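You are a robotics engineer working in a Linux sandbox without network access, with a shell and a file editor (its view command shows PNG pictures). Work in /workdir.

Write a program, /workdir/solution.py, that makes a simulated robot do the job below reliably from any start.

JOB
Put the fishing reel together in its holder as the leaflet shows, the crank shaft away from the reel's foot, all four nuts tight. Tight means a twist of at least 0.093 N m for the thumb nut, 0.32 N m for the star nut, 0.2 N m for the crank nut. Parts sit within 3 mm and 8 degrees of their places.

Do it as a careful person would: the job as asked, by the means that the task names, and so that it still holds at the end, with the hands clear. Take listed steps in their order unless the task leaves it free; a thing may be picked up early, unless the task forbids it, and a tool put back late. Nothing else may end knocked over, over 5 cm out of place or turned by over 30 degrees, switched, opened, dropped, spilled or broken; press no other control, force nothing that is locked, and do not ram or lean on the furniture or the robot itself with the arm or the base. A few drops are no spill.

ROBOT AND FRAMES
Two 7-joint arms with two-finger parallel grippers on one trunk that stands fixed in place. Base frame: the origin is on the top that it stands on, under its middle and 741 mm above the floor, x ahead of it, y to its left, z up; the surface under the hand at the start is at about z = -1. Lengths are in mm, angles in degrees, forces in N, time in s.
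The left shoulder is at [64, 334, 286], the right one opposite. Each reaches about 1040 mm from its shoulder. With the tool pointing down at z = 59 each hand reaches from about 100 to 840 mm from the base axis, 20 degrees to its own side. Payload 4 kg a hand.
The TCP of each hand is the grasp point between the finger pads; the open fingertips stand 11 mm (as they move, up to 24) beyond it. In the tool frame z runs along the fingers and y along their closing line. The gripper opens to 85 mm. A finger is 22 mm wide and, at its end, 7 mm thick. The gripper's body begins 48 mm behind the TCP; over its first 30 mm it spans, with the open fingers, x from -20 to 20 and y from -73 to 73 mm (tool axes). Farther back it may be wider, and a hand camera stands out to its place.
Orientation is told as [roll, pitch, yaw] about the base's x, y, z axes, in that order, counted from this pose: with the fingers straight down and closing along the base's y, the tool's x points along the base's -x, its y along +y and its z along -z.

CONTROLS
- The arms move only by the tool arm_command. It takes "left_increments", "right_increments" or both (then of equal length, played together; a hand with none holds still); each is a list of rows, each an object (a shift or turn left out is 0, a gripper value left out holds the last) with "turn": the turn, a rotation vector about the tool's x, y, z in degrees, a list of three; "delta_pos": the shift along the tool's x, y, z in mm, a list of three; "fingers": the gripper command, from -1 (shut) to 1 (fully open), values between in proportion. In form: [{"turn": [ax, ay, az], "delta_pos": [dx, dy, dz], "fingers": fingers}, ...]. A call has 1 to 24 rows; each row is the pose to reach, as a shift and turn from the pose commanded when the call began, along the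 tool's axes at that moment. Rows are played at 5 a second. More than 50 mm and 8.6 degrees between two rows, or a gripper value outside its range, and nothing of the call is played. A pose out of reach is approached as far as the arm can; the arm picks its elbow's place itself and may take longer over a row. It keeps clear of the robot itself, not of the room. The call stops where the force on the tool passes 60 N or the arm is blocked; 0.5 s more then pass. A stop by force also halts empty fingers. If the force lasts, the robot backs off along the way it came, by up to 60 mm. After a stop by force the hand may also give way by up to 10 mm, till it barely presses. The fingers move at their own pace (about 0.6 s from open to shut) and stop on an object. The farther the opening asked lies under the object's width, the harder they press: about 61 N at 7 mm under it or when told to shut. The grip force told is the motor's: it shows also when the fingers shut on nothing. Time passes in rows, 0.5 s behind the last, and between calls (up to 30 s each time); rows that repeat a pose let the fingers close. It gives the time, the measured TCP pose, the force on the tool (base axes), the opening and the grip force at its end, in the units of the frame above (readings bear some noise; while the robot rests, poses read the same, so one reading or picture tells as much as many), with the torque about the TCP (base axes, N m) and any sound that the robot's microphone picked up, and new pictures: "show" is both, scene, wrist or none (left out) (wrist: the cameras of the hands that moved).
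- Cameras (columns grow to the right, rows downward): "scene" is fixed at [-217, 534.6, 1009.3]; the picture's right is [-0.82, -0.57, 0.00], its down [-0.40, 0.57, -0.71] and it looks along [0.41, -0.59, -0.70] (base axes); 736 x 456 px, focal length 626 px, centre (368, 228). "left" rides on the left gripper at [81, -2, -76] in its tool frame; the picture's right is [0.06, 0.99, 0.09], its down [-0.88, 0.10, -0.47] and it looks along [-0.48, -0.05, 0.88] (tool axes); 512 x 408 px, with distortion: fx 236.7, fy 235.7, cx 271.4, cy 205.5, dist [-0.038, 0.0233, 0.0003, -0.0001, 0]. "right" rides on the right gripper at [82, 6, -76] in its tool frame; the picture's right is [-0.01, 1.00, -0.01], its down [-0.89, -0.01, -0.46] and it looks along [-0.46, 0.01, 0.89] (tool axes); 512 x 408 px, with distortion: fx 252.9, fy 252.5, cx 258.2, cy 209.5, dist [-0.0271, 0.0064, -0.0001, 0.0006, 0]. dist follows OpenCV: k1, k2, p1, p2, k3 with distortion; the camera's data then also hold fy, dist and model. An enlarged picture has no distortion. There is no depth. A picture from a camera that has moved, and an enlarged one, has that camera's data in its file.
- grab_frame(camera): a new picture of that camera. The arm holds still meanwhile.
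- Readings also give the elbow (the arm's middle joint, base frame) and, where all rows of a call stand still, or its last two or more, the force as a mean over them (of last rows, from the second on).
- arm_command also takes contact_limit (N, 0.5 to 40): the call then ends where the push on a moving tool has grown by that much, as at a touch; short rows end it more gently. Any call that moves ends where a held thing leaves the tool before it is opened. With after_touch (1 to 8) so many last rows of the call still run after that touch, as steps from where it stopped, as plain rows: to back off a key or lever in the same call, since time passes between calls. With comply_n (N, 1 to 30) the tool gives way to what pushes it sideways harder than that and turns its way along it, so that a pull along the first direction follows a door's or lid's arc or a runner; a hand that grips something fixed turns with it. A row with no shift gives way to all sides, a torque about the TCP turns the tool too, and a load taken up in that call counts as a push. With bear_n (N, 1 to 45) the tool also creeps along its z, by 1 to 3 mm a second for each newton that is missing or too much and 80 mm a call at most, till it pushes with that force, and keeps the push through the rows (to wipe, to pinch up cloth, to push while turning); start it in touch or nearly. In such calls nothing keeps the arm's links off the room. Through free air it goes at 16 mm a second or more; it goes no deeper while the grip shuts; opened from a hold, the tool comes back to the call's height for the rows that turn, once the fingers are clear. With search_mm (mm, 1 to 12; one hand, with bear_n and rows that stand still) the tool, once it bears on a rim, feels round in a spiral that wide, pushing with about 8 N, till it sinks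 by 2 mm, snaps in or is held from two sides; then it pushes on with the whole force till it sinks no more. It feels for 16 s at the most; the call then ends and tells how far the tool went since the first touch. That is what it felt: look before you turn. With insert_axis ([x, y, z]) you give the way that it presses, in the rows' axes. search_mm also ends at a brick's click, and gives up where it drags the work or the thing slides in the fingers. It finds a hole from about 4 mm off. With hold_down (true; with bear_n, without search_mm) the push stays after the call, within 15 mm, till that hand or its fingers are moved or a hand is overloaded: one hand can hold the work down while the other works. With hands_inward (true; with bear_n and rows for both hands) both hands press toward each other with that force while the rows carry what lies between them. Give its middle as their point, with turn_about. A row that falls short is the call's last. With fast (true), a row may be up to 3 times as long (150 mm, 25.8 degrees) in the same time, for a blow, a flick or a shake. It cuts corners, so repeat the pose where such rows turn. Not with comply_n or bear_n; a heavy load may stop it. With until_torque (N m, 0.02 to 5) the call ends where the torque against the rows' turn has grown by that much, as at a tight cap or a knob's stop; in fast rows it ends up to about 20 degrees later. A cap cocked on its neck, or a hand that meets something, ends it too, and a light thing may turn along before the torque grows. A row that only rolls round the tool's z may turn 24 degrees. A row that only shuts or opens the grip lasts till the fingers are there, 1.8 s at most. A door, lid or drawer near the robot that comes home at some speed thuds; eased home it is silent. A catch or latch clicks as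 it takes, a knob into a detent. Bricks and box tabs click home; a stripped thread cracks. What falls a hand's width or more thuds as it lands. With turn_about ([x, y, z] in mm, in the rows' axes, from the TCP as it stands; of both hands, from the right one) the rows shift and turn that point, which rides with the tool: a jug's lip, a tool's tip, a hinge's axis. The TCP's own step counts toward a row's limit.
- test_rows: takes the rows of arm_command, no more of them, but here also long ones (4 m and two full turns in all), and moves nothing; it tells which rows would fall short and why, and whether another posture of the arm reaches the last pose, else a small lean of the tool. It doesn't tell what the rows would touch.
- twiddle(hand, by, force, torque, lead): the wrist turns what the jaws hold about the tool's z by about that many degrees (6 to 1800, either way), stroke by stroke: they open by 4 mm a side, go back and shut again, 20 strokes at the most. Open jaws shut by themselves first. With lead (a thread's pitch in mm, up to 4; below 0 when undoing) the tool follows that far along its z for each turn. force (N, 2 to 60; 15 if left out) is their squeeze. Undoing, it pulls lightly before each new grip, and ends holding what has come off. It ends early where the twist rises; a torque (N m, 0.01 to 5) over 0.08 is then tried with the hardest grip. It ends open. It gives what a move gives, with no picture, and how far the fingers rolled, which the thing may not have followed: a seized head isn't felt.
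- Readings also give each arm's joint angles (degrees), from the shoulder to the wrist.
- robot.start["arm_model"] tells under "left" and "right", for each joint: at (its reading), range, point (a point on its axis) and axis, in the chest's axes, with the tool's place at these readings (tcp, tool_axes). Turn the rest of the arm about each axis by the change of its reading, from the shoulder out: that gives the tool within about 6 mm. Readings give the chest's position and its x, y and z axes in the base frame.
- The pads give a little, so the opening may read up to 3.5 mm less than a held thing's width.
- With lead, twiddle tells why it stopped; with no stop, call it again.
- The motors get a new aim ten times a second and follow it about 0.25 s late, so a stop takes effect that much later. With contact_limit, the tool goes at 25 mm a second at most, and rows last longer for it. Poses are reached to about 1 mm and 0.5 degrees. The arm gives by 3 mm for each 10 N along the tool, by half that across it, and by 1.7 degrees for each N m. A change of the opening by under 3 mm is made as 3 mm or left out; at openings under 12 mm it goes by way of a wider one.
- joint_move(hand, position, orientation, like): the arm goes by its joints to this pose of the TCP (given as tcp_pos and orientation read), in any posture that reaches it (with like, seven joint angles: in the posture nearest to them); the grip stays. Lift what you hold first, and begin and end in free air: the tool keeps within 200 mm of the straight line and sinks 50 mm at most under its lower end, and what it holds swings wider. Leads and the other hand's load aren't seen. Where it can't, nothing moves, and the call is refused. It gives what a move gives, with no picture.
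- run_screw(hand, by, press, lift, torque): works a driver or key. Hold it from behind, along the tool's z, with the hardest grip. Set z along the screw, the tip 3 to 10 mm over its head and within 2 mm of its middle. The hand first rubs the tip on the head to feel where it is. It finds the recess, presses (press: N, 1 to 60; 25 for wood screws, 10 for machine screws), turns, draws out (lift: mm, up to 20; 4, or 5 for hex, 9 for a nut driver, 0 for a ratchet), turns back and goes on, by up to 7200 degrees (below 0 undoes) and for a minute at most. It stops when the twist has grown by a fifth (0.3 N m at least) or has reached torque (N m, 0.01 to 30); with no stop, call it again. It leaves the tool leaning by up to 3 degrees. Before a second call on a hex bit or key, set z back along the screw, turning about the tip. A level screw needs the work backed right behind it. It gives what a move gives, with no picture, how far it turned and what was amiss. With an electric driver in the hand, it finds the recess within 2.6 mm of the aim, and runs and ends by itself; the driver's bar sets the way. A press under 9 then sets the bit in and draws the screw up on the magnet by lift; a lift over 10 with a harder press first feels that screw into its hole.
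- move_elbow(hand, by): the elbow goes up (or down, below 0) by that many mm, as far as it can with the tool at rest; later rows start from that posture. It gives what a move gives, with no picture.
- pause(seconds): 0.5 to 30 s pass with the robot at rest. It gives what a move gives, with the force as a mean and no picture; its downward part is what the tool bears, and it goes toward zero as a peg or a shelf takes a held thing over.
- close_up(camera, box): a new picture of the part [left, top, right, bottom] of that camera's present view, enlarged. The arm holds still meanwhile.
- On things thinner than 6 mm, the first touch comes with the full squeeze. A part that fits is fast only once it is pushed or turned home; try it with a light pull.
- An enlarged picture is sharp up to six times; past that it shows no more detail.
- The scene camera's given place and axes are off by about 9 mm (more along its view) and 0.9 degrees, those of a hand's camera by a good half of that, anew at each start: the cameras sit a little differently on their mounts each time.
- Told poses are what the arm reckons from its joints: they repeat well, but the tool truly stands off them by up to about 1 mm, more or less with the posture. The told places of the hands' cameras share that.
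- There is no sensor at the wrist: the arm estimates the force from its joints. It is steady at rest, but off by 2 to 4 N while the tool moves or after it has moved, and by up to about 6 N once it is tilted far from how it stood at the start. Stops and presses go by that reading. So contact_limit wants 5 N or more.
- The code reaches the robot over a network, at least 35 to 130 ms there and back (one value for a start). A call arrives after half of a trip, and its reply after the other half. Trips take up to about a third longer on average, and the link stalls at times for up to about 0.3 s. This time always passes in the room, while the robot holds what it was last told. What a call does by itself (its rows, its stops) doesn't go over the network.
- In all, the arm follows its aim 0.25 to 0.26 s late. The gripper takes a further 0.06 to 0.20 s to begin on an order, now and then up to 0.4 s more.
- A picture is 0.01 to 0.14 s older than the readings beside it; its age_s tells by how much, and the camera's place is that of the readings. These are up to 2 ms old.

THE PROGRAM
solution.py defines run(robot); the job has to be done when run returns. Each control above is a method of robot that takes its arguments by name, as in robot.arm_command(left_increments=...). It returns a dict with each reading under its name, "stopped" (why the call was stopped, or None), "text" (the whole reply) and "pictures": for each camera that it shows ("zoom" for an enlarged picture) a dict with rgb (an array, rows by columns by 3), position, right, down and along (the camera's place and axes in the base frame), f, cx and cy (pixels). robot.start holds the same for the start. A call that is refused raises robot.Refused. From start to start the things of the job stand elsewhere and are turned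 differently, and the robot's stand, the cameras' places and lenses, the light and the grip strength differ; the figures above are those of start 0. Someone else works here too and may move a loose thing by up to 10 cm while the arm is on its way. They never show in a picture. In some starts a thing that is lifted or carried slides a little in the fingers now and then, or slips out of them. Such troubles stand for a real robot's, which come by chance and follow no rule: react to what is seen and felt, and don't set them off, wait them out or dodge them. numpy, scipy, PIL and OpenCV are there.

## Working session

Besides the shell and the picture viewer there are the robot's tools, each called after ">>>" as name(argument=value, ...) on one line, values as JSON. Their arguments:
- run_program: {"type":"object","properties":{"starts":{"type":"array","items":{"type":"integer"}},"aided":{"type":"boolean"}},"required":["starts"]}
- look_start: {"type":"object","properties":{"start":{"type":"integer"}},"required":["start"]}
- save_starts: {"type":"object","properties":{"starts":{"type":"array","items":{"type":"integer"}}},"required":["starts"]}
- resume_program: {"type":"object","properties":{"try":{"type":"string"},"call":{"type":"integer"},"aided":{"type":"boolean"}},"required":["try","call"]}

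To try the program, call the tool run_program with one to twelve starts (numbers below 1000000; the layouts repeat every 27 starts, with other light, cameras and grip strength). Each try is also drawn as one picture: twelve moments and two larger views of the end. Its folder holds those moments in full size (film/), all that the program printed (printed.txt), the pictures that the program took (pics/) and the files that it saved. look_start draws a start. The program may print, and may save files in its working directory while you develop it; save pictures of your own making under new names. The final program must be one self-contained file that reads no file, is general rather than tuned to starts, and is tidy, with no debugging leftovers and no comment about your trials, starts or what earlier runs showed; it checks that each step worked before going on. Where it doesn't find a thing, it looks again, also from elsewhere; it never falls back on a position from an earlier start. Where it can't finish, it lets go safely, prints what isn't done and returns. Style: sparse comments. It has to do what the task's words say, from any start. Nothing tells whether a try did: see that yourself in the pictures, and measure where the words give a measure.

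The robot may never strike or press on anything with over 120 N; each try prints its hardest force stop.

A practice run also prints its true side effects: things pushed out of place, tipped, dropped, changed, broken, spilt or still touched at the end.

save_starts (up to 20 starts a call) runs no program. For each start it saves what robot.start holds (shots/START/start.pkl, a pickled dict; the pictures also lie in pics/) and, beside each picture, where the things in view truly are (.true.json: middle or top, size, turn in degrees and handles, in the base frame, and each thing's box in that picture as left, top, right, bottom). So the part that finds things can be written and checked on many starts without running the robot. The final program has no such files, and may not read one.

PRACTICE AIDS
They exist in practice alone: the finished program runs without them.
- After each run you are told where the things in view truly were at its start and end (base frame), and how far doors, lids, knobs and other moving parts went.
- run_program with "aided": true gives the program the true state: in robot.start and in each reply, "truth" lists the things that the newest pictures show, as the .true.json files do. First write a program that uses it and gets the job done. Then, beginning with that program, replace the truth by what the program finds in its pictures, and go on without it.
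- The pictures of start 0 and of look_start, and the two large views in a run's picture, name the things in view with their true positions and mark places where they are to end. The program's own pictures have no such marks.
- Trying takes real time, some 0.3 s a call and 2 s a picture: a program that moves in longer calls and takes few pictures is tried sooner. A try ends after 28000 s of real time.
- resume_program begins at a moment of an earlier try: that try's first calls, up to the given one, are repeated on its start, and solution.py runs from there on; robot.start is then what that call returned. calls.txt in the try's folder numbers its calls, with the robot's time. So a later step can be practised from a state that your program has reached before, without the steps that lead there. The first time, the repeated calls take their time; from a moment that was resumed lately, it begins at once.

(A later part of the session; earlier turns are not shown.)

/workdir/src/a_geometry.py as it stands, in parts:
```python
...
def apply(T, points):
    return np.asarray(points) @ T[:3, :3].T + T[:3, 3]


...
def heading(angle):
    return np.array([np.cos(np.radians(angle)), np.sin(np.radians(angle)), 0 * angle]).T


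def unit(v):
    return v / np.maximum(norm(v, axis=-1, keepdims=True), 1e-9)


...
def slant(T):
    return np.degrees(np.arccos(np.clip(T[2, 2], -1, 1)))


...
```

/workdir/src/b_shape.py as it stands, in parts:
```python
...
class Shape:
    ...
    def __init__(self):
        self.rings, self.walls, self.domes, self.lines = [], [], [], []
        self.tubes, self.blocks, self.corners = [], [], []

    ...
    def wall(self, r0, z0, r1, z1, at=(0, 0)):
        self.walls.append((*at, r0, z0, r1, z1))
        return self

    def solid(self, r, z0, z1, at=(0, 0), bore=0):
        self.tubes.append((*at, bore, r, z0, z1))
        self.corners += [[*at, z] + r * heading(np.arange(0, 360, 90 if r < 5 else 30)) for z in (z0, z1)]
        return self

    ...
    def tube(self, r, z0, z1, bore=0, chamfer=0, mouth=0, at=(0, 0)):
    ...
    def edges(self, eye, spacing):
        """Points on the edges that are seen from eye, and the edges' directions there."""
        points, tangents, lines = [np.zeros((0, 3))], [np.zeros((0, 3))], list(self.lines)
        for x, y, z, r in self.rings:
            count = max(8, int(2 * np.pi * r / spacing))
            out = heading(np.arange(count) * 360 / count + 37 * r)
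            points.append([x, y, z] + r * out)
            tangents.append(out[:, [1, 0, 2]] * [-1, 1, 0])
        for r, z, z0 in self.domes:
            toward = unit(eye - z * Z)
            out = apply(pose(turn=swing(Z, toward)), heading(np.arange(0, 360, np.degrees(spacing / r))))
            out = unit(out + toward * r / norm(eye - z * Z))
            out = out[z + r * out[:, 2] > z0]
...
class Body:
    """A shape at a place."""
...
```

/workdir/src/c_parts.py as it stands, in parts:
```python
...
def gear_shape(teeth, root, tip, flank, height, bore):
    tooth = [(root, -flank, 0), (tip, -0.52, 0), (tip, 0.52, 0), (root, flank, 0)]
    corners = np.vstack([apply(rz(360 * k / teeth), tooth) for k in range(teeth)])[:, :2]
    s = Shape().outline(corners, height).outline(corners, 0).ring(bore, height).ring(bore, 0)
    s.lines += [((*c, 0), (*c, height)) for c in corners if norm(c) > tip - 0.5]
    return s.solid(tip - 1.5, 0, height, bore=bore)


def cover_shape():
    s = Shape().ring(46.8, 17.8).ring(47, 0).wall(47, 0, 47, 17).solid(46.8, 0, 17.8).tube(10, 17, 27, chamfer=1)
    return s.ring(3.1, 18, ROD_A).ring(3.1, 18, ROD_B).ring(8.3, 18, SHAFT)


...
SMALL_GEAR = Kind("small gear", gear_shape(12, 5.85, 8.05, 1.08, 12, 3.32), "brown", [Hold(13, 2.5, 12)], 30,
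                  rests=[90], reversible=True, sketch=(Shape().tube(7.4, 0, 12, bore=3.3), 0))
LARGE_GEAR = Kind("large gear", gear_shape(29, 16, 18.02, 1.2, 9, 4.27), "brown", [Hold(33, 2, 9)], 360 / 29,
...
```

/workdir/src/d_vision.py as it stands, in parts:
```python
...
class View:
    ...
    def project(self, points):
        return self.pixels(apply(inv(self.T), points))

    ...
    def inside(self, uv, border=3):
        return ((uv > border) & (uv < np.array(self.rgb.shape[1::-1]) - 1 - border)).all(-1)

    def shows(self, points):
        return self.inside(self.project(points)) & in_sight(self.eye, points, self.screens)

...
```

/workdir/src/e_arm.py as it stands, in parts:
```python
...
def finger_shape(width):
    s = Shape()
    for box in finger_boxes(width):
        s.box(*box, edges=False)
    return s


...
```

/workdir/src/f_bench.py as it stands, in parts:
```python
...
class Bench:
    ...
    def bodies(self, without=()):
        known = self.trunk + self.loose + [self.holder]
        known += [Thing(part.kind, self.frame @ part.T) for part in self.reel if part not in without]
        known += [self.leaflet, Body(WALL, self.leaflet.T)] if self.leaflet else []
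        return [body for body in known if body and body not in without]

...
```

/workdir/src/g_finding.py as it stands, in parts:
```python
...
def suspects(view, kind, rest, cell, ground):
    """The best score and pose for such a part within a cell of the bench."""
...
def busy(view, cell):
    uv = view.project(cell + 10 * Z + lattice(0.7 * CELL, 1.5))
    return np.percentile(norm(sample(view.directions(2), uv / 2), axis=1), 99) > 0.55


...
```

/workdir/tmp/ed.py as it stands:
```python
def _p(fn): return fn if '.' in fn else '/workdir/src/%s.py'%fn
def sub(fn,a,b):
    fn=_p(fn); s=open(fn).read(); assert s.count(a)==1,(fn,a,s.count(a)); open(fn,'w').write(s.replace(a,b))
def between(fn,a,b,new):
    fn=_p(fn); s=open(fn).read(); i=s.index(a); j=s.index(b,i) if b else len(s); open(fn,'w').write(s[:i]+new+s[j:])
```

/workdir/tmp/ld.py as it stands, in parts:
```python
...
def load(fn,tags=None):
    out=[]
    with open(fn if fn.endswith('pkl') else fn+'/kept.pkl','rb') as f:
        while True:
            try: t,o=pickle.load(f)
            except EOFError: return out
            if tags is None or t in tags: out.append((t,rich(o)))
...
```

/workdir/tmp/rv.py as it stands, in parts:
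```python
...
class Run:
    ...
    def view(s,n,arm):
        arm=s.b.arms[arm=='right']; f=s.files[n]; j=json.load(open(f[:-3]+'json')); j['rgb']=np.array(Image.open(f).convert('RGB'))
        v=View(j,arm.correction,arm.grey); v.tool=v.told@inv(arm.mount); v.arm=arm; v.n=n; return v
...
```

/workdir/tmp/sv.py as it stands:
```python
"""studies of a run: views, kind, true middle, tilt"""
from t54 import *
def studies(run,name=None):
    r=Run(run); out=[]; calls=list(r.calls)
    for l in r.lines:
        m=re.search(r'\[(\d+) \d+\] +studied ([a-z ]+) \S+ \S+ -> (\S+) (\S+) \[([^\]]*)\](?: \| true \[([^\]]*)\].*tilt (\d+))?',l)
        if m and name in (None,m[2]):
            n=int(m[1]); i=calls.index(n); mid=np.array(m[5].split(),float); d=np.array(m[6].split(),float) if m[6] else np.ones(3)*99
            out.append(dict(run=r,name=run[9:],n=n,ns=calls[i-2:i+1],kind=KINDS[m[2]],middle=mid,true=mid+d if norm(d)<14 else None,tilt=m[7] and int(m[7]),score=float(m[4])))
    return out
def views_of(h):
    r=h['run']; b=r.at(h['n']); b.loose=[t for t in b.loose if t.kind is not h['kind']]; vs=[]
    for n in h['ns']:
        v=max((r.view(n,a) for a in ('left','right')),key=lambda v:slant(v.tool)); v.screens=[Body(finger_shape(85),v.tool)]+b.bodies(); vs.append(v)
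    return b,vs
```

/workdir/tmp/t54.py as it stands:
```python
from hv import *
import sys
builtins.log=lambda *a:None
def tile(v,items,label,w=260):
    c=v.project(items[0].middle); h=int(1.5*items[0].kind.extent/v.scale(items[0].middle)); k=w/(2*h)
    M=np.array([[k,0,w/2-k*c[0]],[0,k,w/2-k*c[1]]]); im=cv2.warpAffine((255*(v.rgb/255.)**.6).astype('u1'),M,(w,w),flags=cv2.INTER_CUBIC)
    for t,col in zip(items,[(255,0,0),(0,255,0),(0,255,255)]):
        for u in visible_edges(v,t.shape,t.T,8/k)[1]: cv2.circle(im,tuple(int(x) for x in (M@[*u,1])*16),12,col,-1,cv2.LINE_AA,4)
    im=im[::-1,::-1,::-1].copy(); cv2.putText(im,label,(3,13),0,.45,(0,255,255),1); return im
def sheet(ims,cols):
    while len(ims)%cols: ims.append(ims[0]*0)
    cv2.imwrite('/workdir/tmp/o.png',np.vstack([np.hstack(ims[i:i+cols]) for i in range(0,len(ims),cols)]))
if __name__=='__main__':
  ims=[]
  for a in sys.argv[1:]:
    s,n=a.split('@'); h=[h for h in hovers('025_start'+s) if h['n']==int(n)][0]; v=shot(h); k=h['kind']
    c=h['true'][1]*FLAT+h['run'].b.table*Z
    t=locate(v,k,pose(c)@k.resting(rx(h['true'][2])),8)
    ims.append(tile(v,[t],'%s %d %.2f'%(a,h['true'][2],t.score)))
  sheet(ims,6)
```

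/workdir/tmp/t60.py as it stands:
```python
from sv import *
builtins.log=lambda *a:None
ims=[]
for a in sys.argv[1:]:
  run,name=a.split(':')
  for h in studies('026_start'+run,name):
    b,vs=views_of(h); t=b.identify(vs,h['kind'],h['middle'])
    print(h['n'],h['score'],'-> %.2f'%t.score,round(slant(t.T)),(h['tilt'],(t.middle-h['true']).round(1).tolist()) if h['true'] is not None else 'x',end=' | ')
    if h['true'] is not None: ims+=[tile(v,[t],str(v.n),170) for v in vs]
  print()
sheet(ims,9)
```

View /workdir/tmp/o.png

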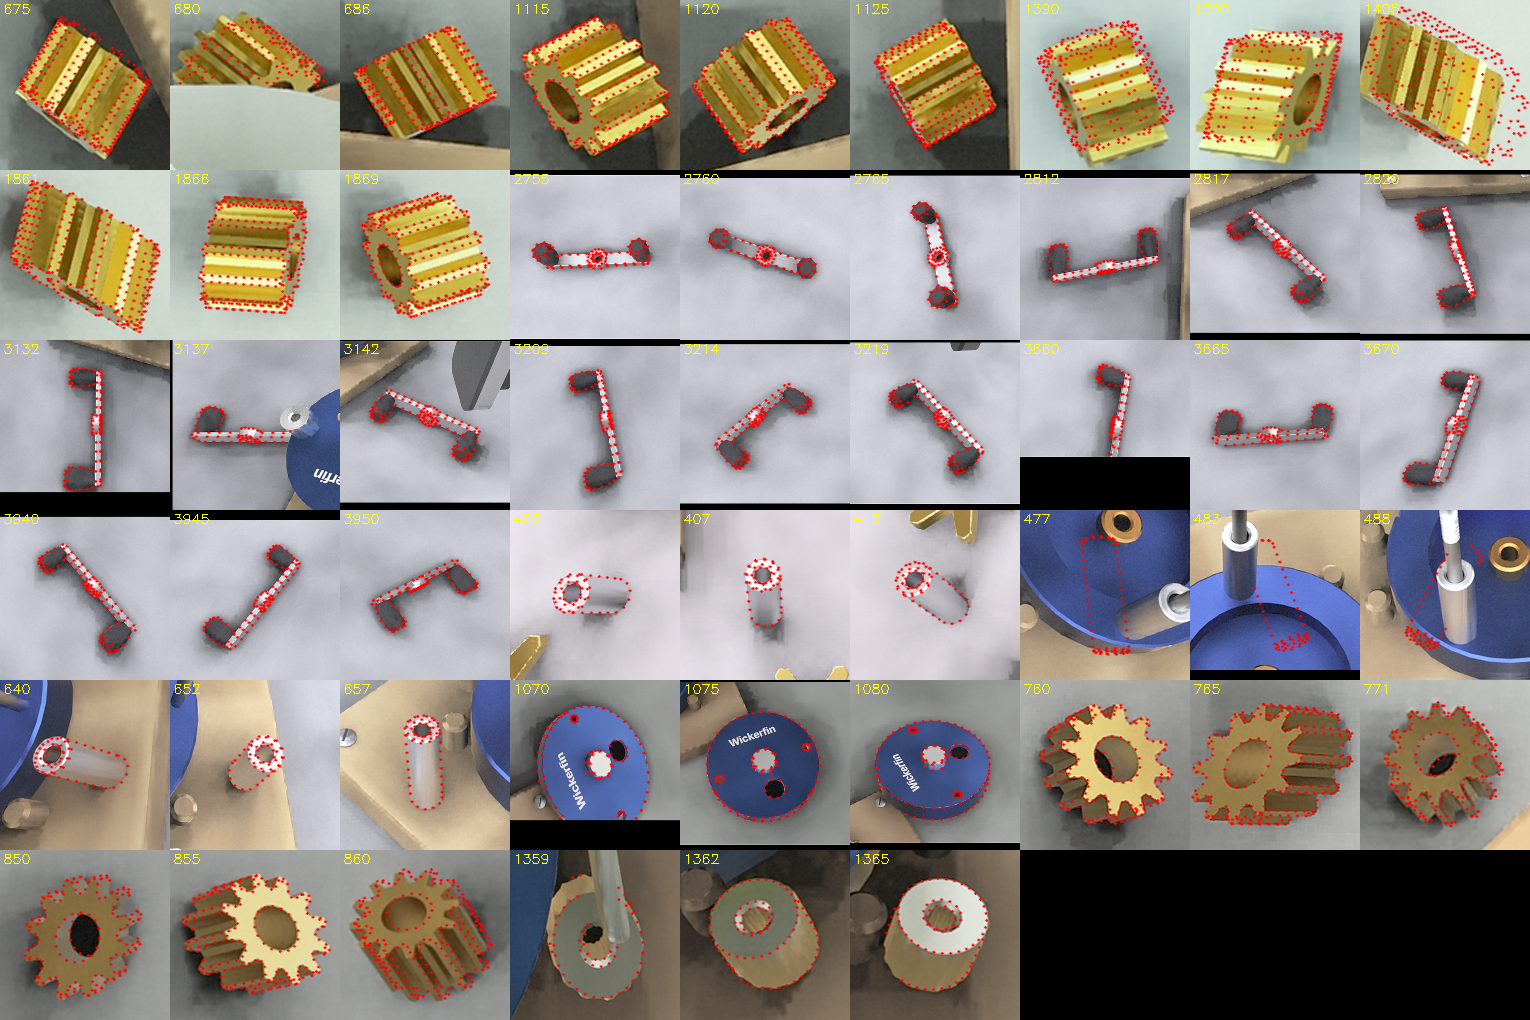

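```bash
cd /workdir/tmp && cat > t61.py <<'E'
from sv import *
builtins.log=lambda *a:None
r=Run('026_start37'); hs=[h for h in studies('026_start37','small gear') if h['true'] is not None]
for h,a,z in ((hs[0],445,1110),(hs[2],1160,1850)):
    b=r.at(a); b.loose=[t for t in b.loose if t.kind is not SMALL_GEAR]; p=h['true']; out=[]
    for n in r.calls:
        if a<n<z:
            j=json.load(open(r.files[n][:-3]+'json'))
            if not 550<j['f']<700: continue
            v=max((r.view(n,x) for x in ('left','right')),key=lambda v:slant(v.tool)); v.screens=[Body(finger_shape(85),v.tool)]+b.bodies()
            if v.shows(p[None]+2*Z)[0] and v.inside(v.project(p),15) and unit(v.eye-p)[2]>.72:
                cells=b.cells(); c=cells[norm(cells-p,axis=1).argmin()]; s,T=suspects(v,SMALL_GEAR,90,c,b.ground)
                others=[suspects(v,SMALL_GEAR,90,x,b.ground)[0] for x in cells[v.inside(v.project(cells),20)] if norm(x-p)>50 and busy(v,x)]
                out.append('%.2f%s/%.2f'%(s,'' if T is not None and norm(apply(T,SMALL_GEAR.middle)-p)<7 else 'x',max(others+[0])))
    print(' '.join(out))
E
python3 t61.py; python3 - <<'E'
from ed import *
between('c_parts','    s.lines += [((*c, 0), (*c, height))','\n\n\ndef cover_shape','''    return s.wall(tip - 0.3, 0, tip - 0.3, height).solid(tip - 1.5, 0, height, bore=bore).ribbed(tip, 0, height, teeth)''')
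sub('b_shape','''self.domes, self.lines = [], [], [], []''','''self.domes, self.lines, self.ribs = [], [], [], [], []''')
sub('b_shape','''    def solid(self''','''    def ribbed(self, r, z0, z1, count):
        """Adds lines along a wall, which show from the side."""
        self.ribs += [(r * out + z0 * Z, r * out + z1 * Z) for out in heading(np.arange(count) * 360 / count)]
        return self

    def solid(self''')
sub('b_shape','''[np.zeros((0, 3))], list(self.lines)
''','''[np.zeros((0, 3))]
        lines = self.lines + (self.ribs if abs(unit(eye)[2]) < 0.62 else [])
''')
sub('b_shape','points, tangents, lines = [np','points, tangents = [np')
sub('c_parts','tube(7.4, 0, 12, bore=3.3)','tube(7.4, 0, 12, bore=3.3).ribbed(7.5, 0, 12, 9)')
E
python3 t61.py; python3 t60.py "37:small gear" "40:small gear" "39:large gear"
```

```text
0.31/0.44 0.44/0.41 0.40/0.45 0.44x/0.41 0.38x/0.44 0.50/0.49 0.36/0.47 0.34/0.46 0.36/0.46 0.33x/0.36 0.40/0.52 0.32x/0.52 0.30/0.36 0.33/0.49 0.35x/0.49 0.39/0.53 0.29/0.44 0.34/0.49 0.27/0.44 0.34/0.42 0.42x/0.54 0.41/0.42 0.33/0.50
0.40/0.43 0.40x/0.46 0.41x/0.00 0.40x/0.46 0.35x/0.36 0.37/0.40 0.43/0.49 0.40/0.53 0.41/0.23 0.43x/0.52 0.43/0.52 0.41/0.50 0.35/0.51 0.42/0.50 0.38x/0.50 0.45/0.00 0.48/0.00 0.37/0.55 0.39/0.43 0.31/0.48 0.33/0.34 0.43/0.51 0.40/0.54 0.42x/0.48 0.37/0.44 0.40/0.39 0.40x/0.42 0.36/0.51 0.44x/0.44 0.34/0.47 0.30/0.37
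0.33/0.34 0.31/0.28 0.31/0.30 0.37x/0.35 0.39/0.32 0.45/0.35 0.33/0.41 0.36/0.34 0.31/0.33 0.35/0.32 0.38/0.37 0.31/0.32 0.27/0.34 0.32/0.33 0.31/0.31 0.35/0.33 0.33/0.35 0.29/0.40 0.27/0.36 0.30/0.38 0.39/0.36 0.38/0.28 0.35/0.30
0.33/0.29 0.31x/0.35 0.31x/0.00 0.34x/0.31 0.33/0.31 0.31/0.31 0.36/0.31 0.30/0.32 0.33/0.18 0.38/0.31 0.43/0.36 0.39/0.34 0.38/0.37 0.42/0.31 0.36x/0.32 0.39/0.00 0.40/0.00 0.35/0.31 0.36/0.34 0.35/0.31 0.33/0.32 0.36/0.31 0.36/0.37 0.37/0.37 0.33/0.36 0.34/0.35 0.35/0.32 0.33/0.32 0.37/0.35 0.31/0.34 0.34/0.30
532 0.04 -> 0.03 90 x | 686 0.34 -> 0.44 90 (90, [-0.2, 0.6, -1.4]) | 831 0.04 -> 0.08 0 x | 983 0.06 -> 0.05 0 x | 1125 0.36 -> 0.45 90 (90, [0.2, -0.0, -0.6]) | 1212 0.04 -> 0.04 90 x | 1255 0.0 -> 0.00 0 x | 1405 0.12 -> 0.44 90 (90, [-0.5, -0.5, -0.4]) | 1565 0.02 -> 0.03 90 x | 1712 0.19 -> 0.10 90 x | 1869 0.39 -> 0.44 90 (90, [0.9, -0.1, -0.9]) | 
771 0.61 -> 0.61 0 (0, [0.4, 0.5, 0.4]) | 860 0.62 -> 0.62 0 (0, [1.4, 1.8, 0.2]) | 
716 0.59 -> 0.59 0 x | 
```

```bash
cd /workdir; ls; ls src dev old; wc -l src/*.py; ls tmp | head -120
```

```text
build.py
dev
old
pics
runs
shots
solution.py
src
start0
tmp
dev:
base0.py
base1.py
devlog.py
exp1.py
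exp2.py
exp3.py
exp4.py
exp5.py
resume.py
x1.py
x2.py
x3.py
x4.py

old:
src1
src_020
src_021
src_023
src_025
src_026

src:
a_geometry.py
b_shape.py
c_parts.py
d_vision.py
e_arm.py
f_bench.py
g_finding.py
h_grasps.py
i_handling.py
j_assembly.py
   103 src/a_geometry.py
   194 src/b_shape.py
   187 src/c_parts.py
   191 src/d_vision.py
   244 src/e_arm.py
   134 src/f_bench.py
   424 src/g_finding.py
   258 src/h_grasps.py
   177 src/i_handling.py
   246 src/j_assembly.py
  2158 total
a.png
cal17left.pkl
cal17right.pkl
cal44left.pkl
cal44right.pkl
cal9left.pkl
cal9right.pkl
cart.py
cb17left.pkl
cb17right.pkl
cb44left.pkl
cb44right.pkl
cb9left.pkl
cb9right.pkl
cmp.py
det.py
det2.py
det3.py
det3.sh
dr.py
dv.py
e1.py
e10.py
e11.py
e12.py
e13.py
e14.py
e15.py
e16.py
e17.py
e18.py
e19.py
e2.py
e20.py
e3.py
e4.py
e5.py
e6.py
e7.py
e8.py
e9.py
ed.py
ev.py
ev.sh
geo17.pkl
geo44.pkl
geo9.pkl
hv.py
im0.pkl
im1.pkl
layouts.pkl
ld.py
leaf.png
lg.py
lint.py
map.png
mos.py
mp.py
nd.py
o.png
o0
o1.txt
o2.txt
off.py
parts0.png
parts1.png
pv.py
rv.py
s.png
sc0.png
sc1.png
sc2.png
sh.py
sheet.py
st.py
stats.py
sv.py
t1.py
t2.py
t20.py
t21.py
t22.py
t23.py
t24.py
t25.py
t3.py
t30.py
t31.py
t32.py
t33.py
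t34.py
t35.py
t36.py
t4.py
t40.py
t41.py
t42.py
t43.py
t44.py
t45.py
t46.py
t47.py
t48.py
t49.py
t5.py
t50.py
t51.py
t52.py
t53.py
t54.py
t55.py
t56.py
t57.py
t58.py
t59.py
t6.py
t60.py
t61.py
t7.py
t8.py
```

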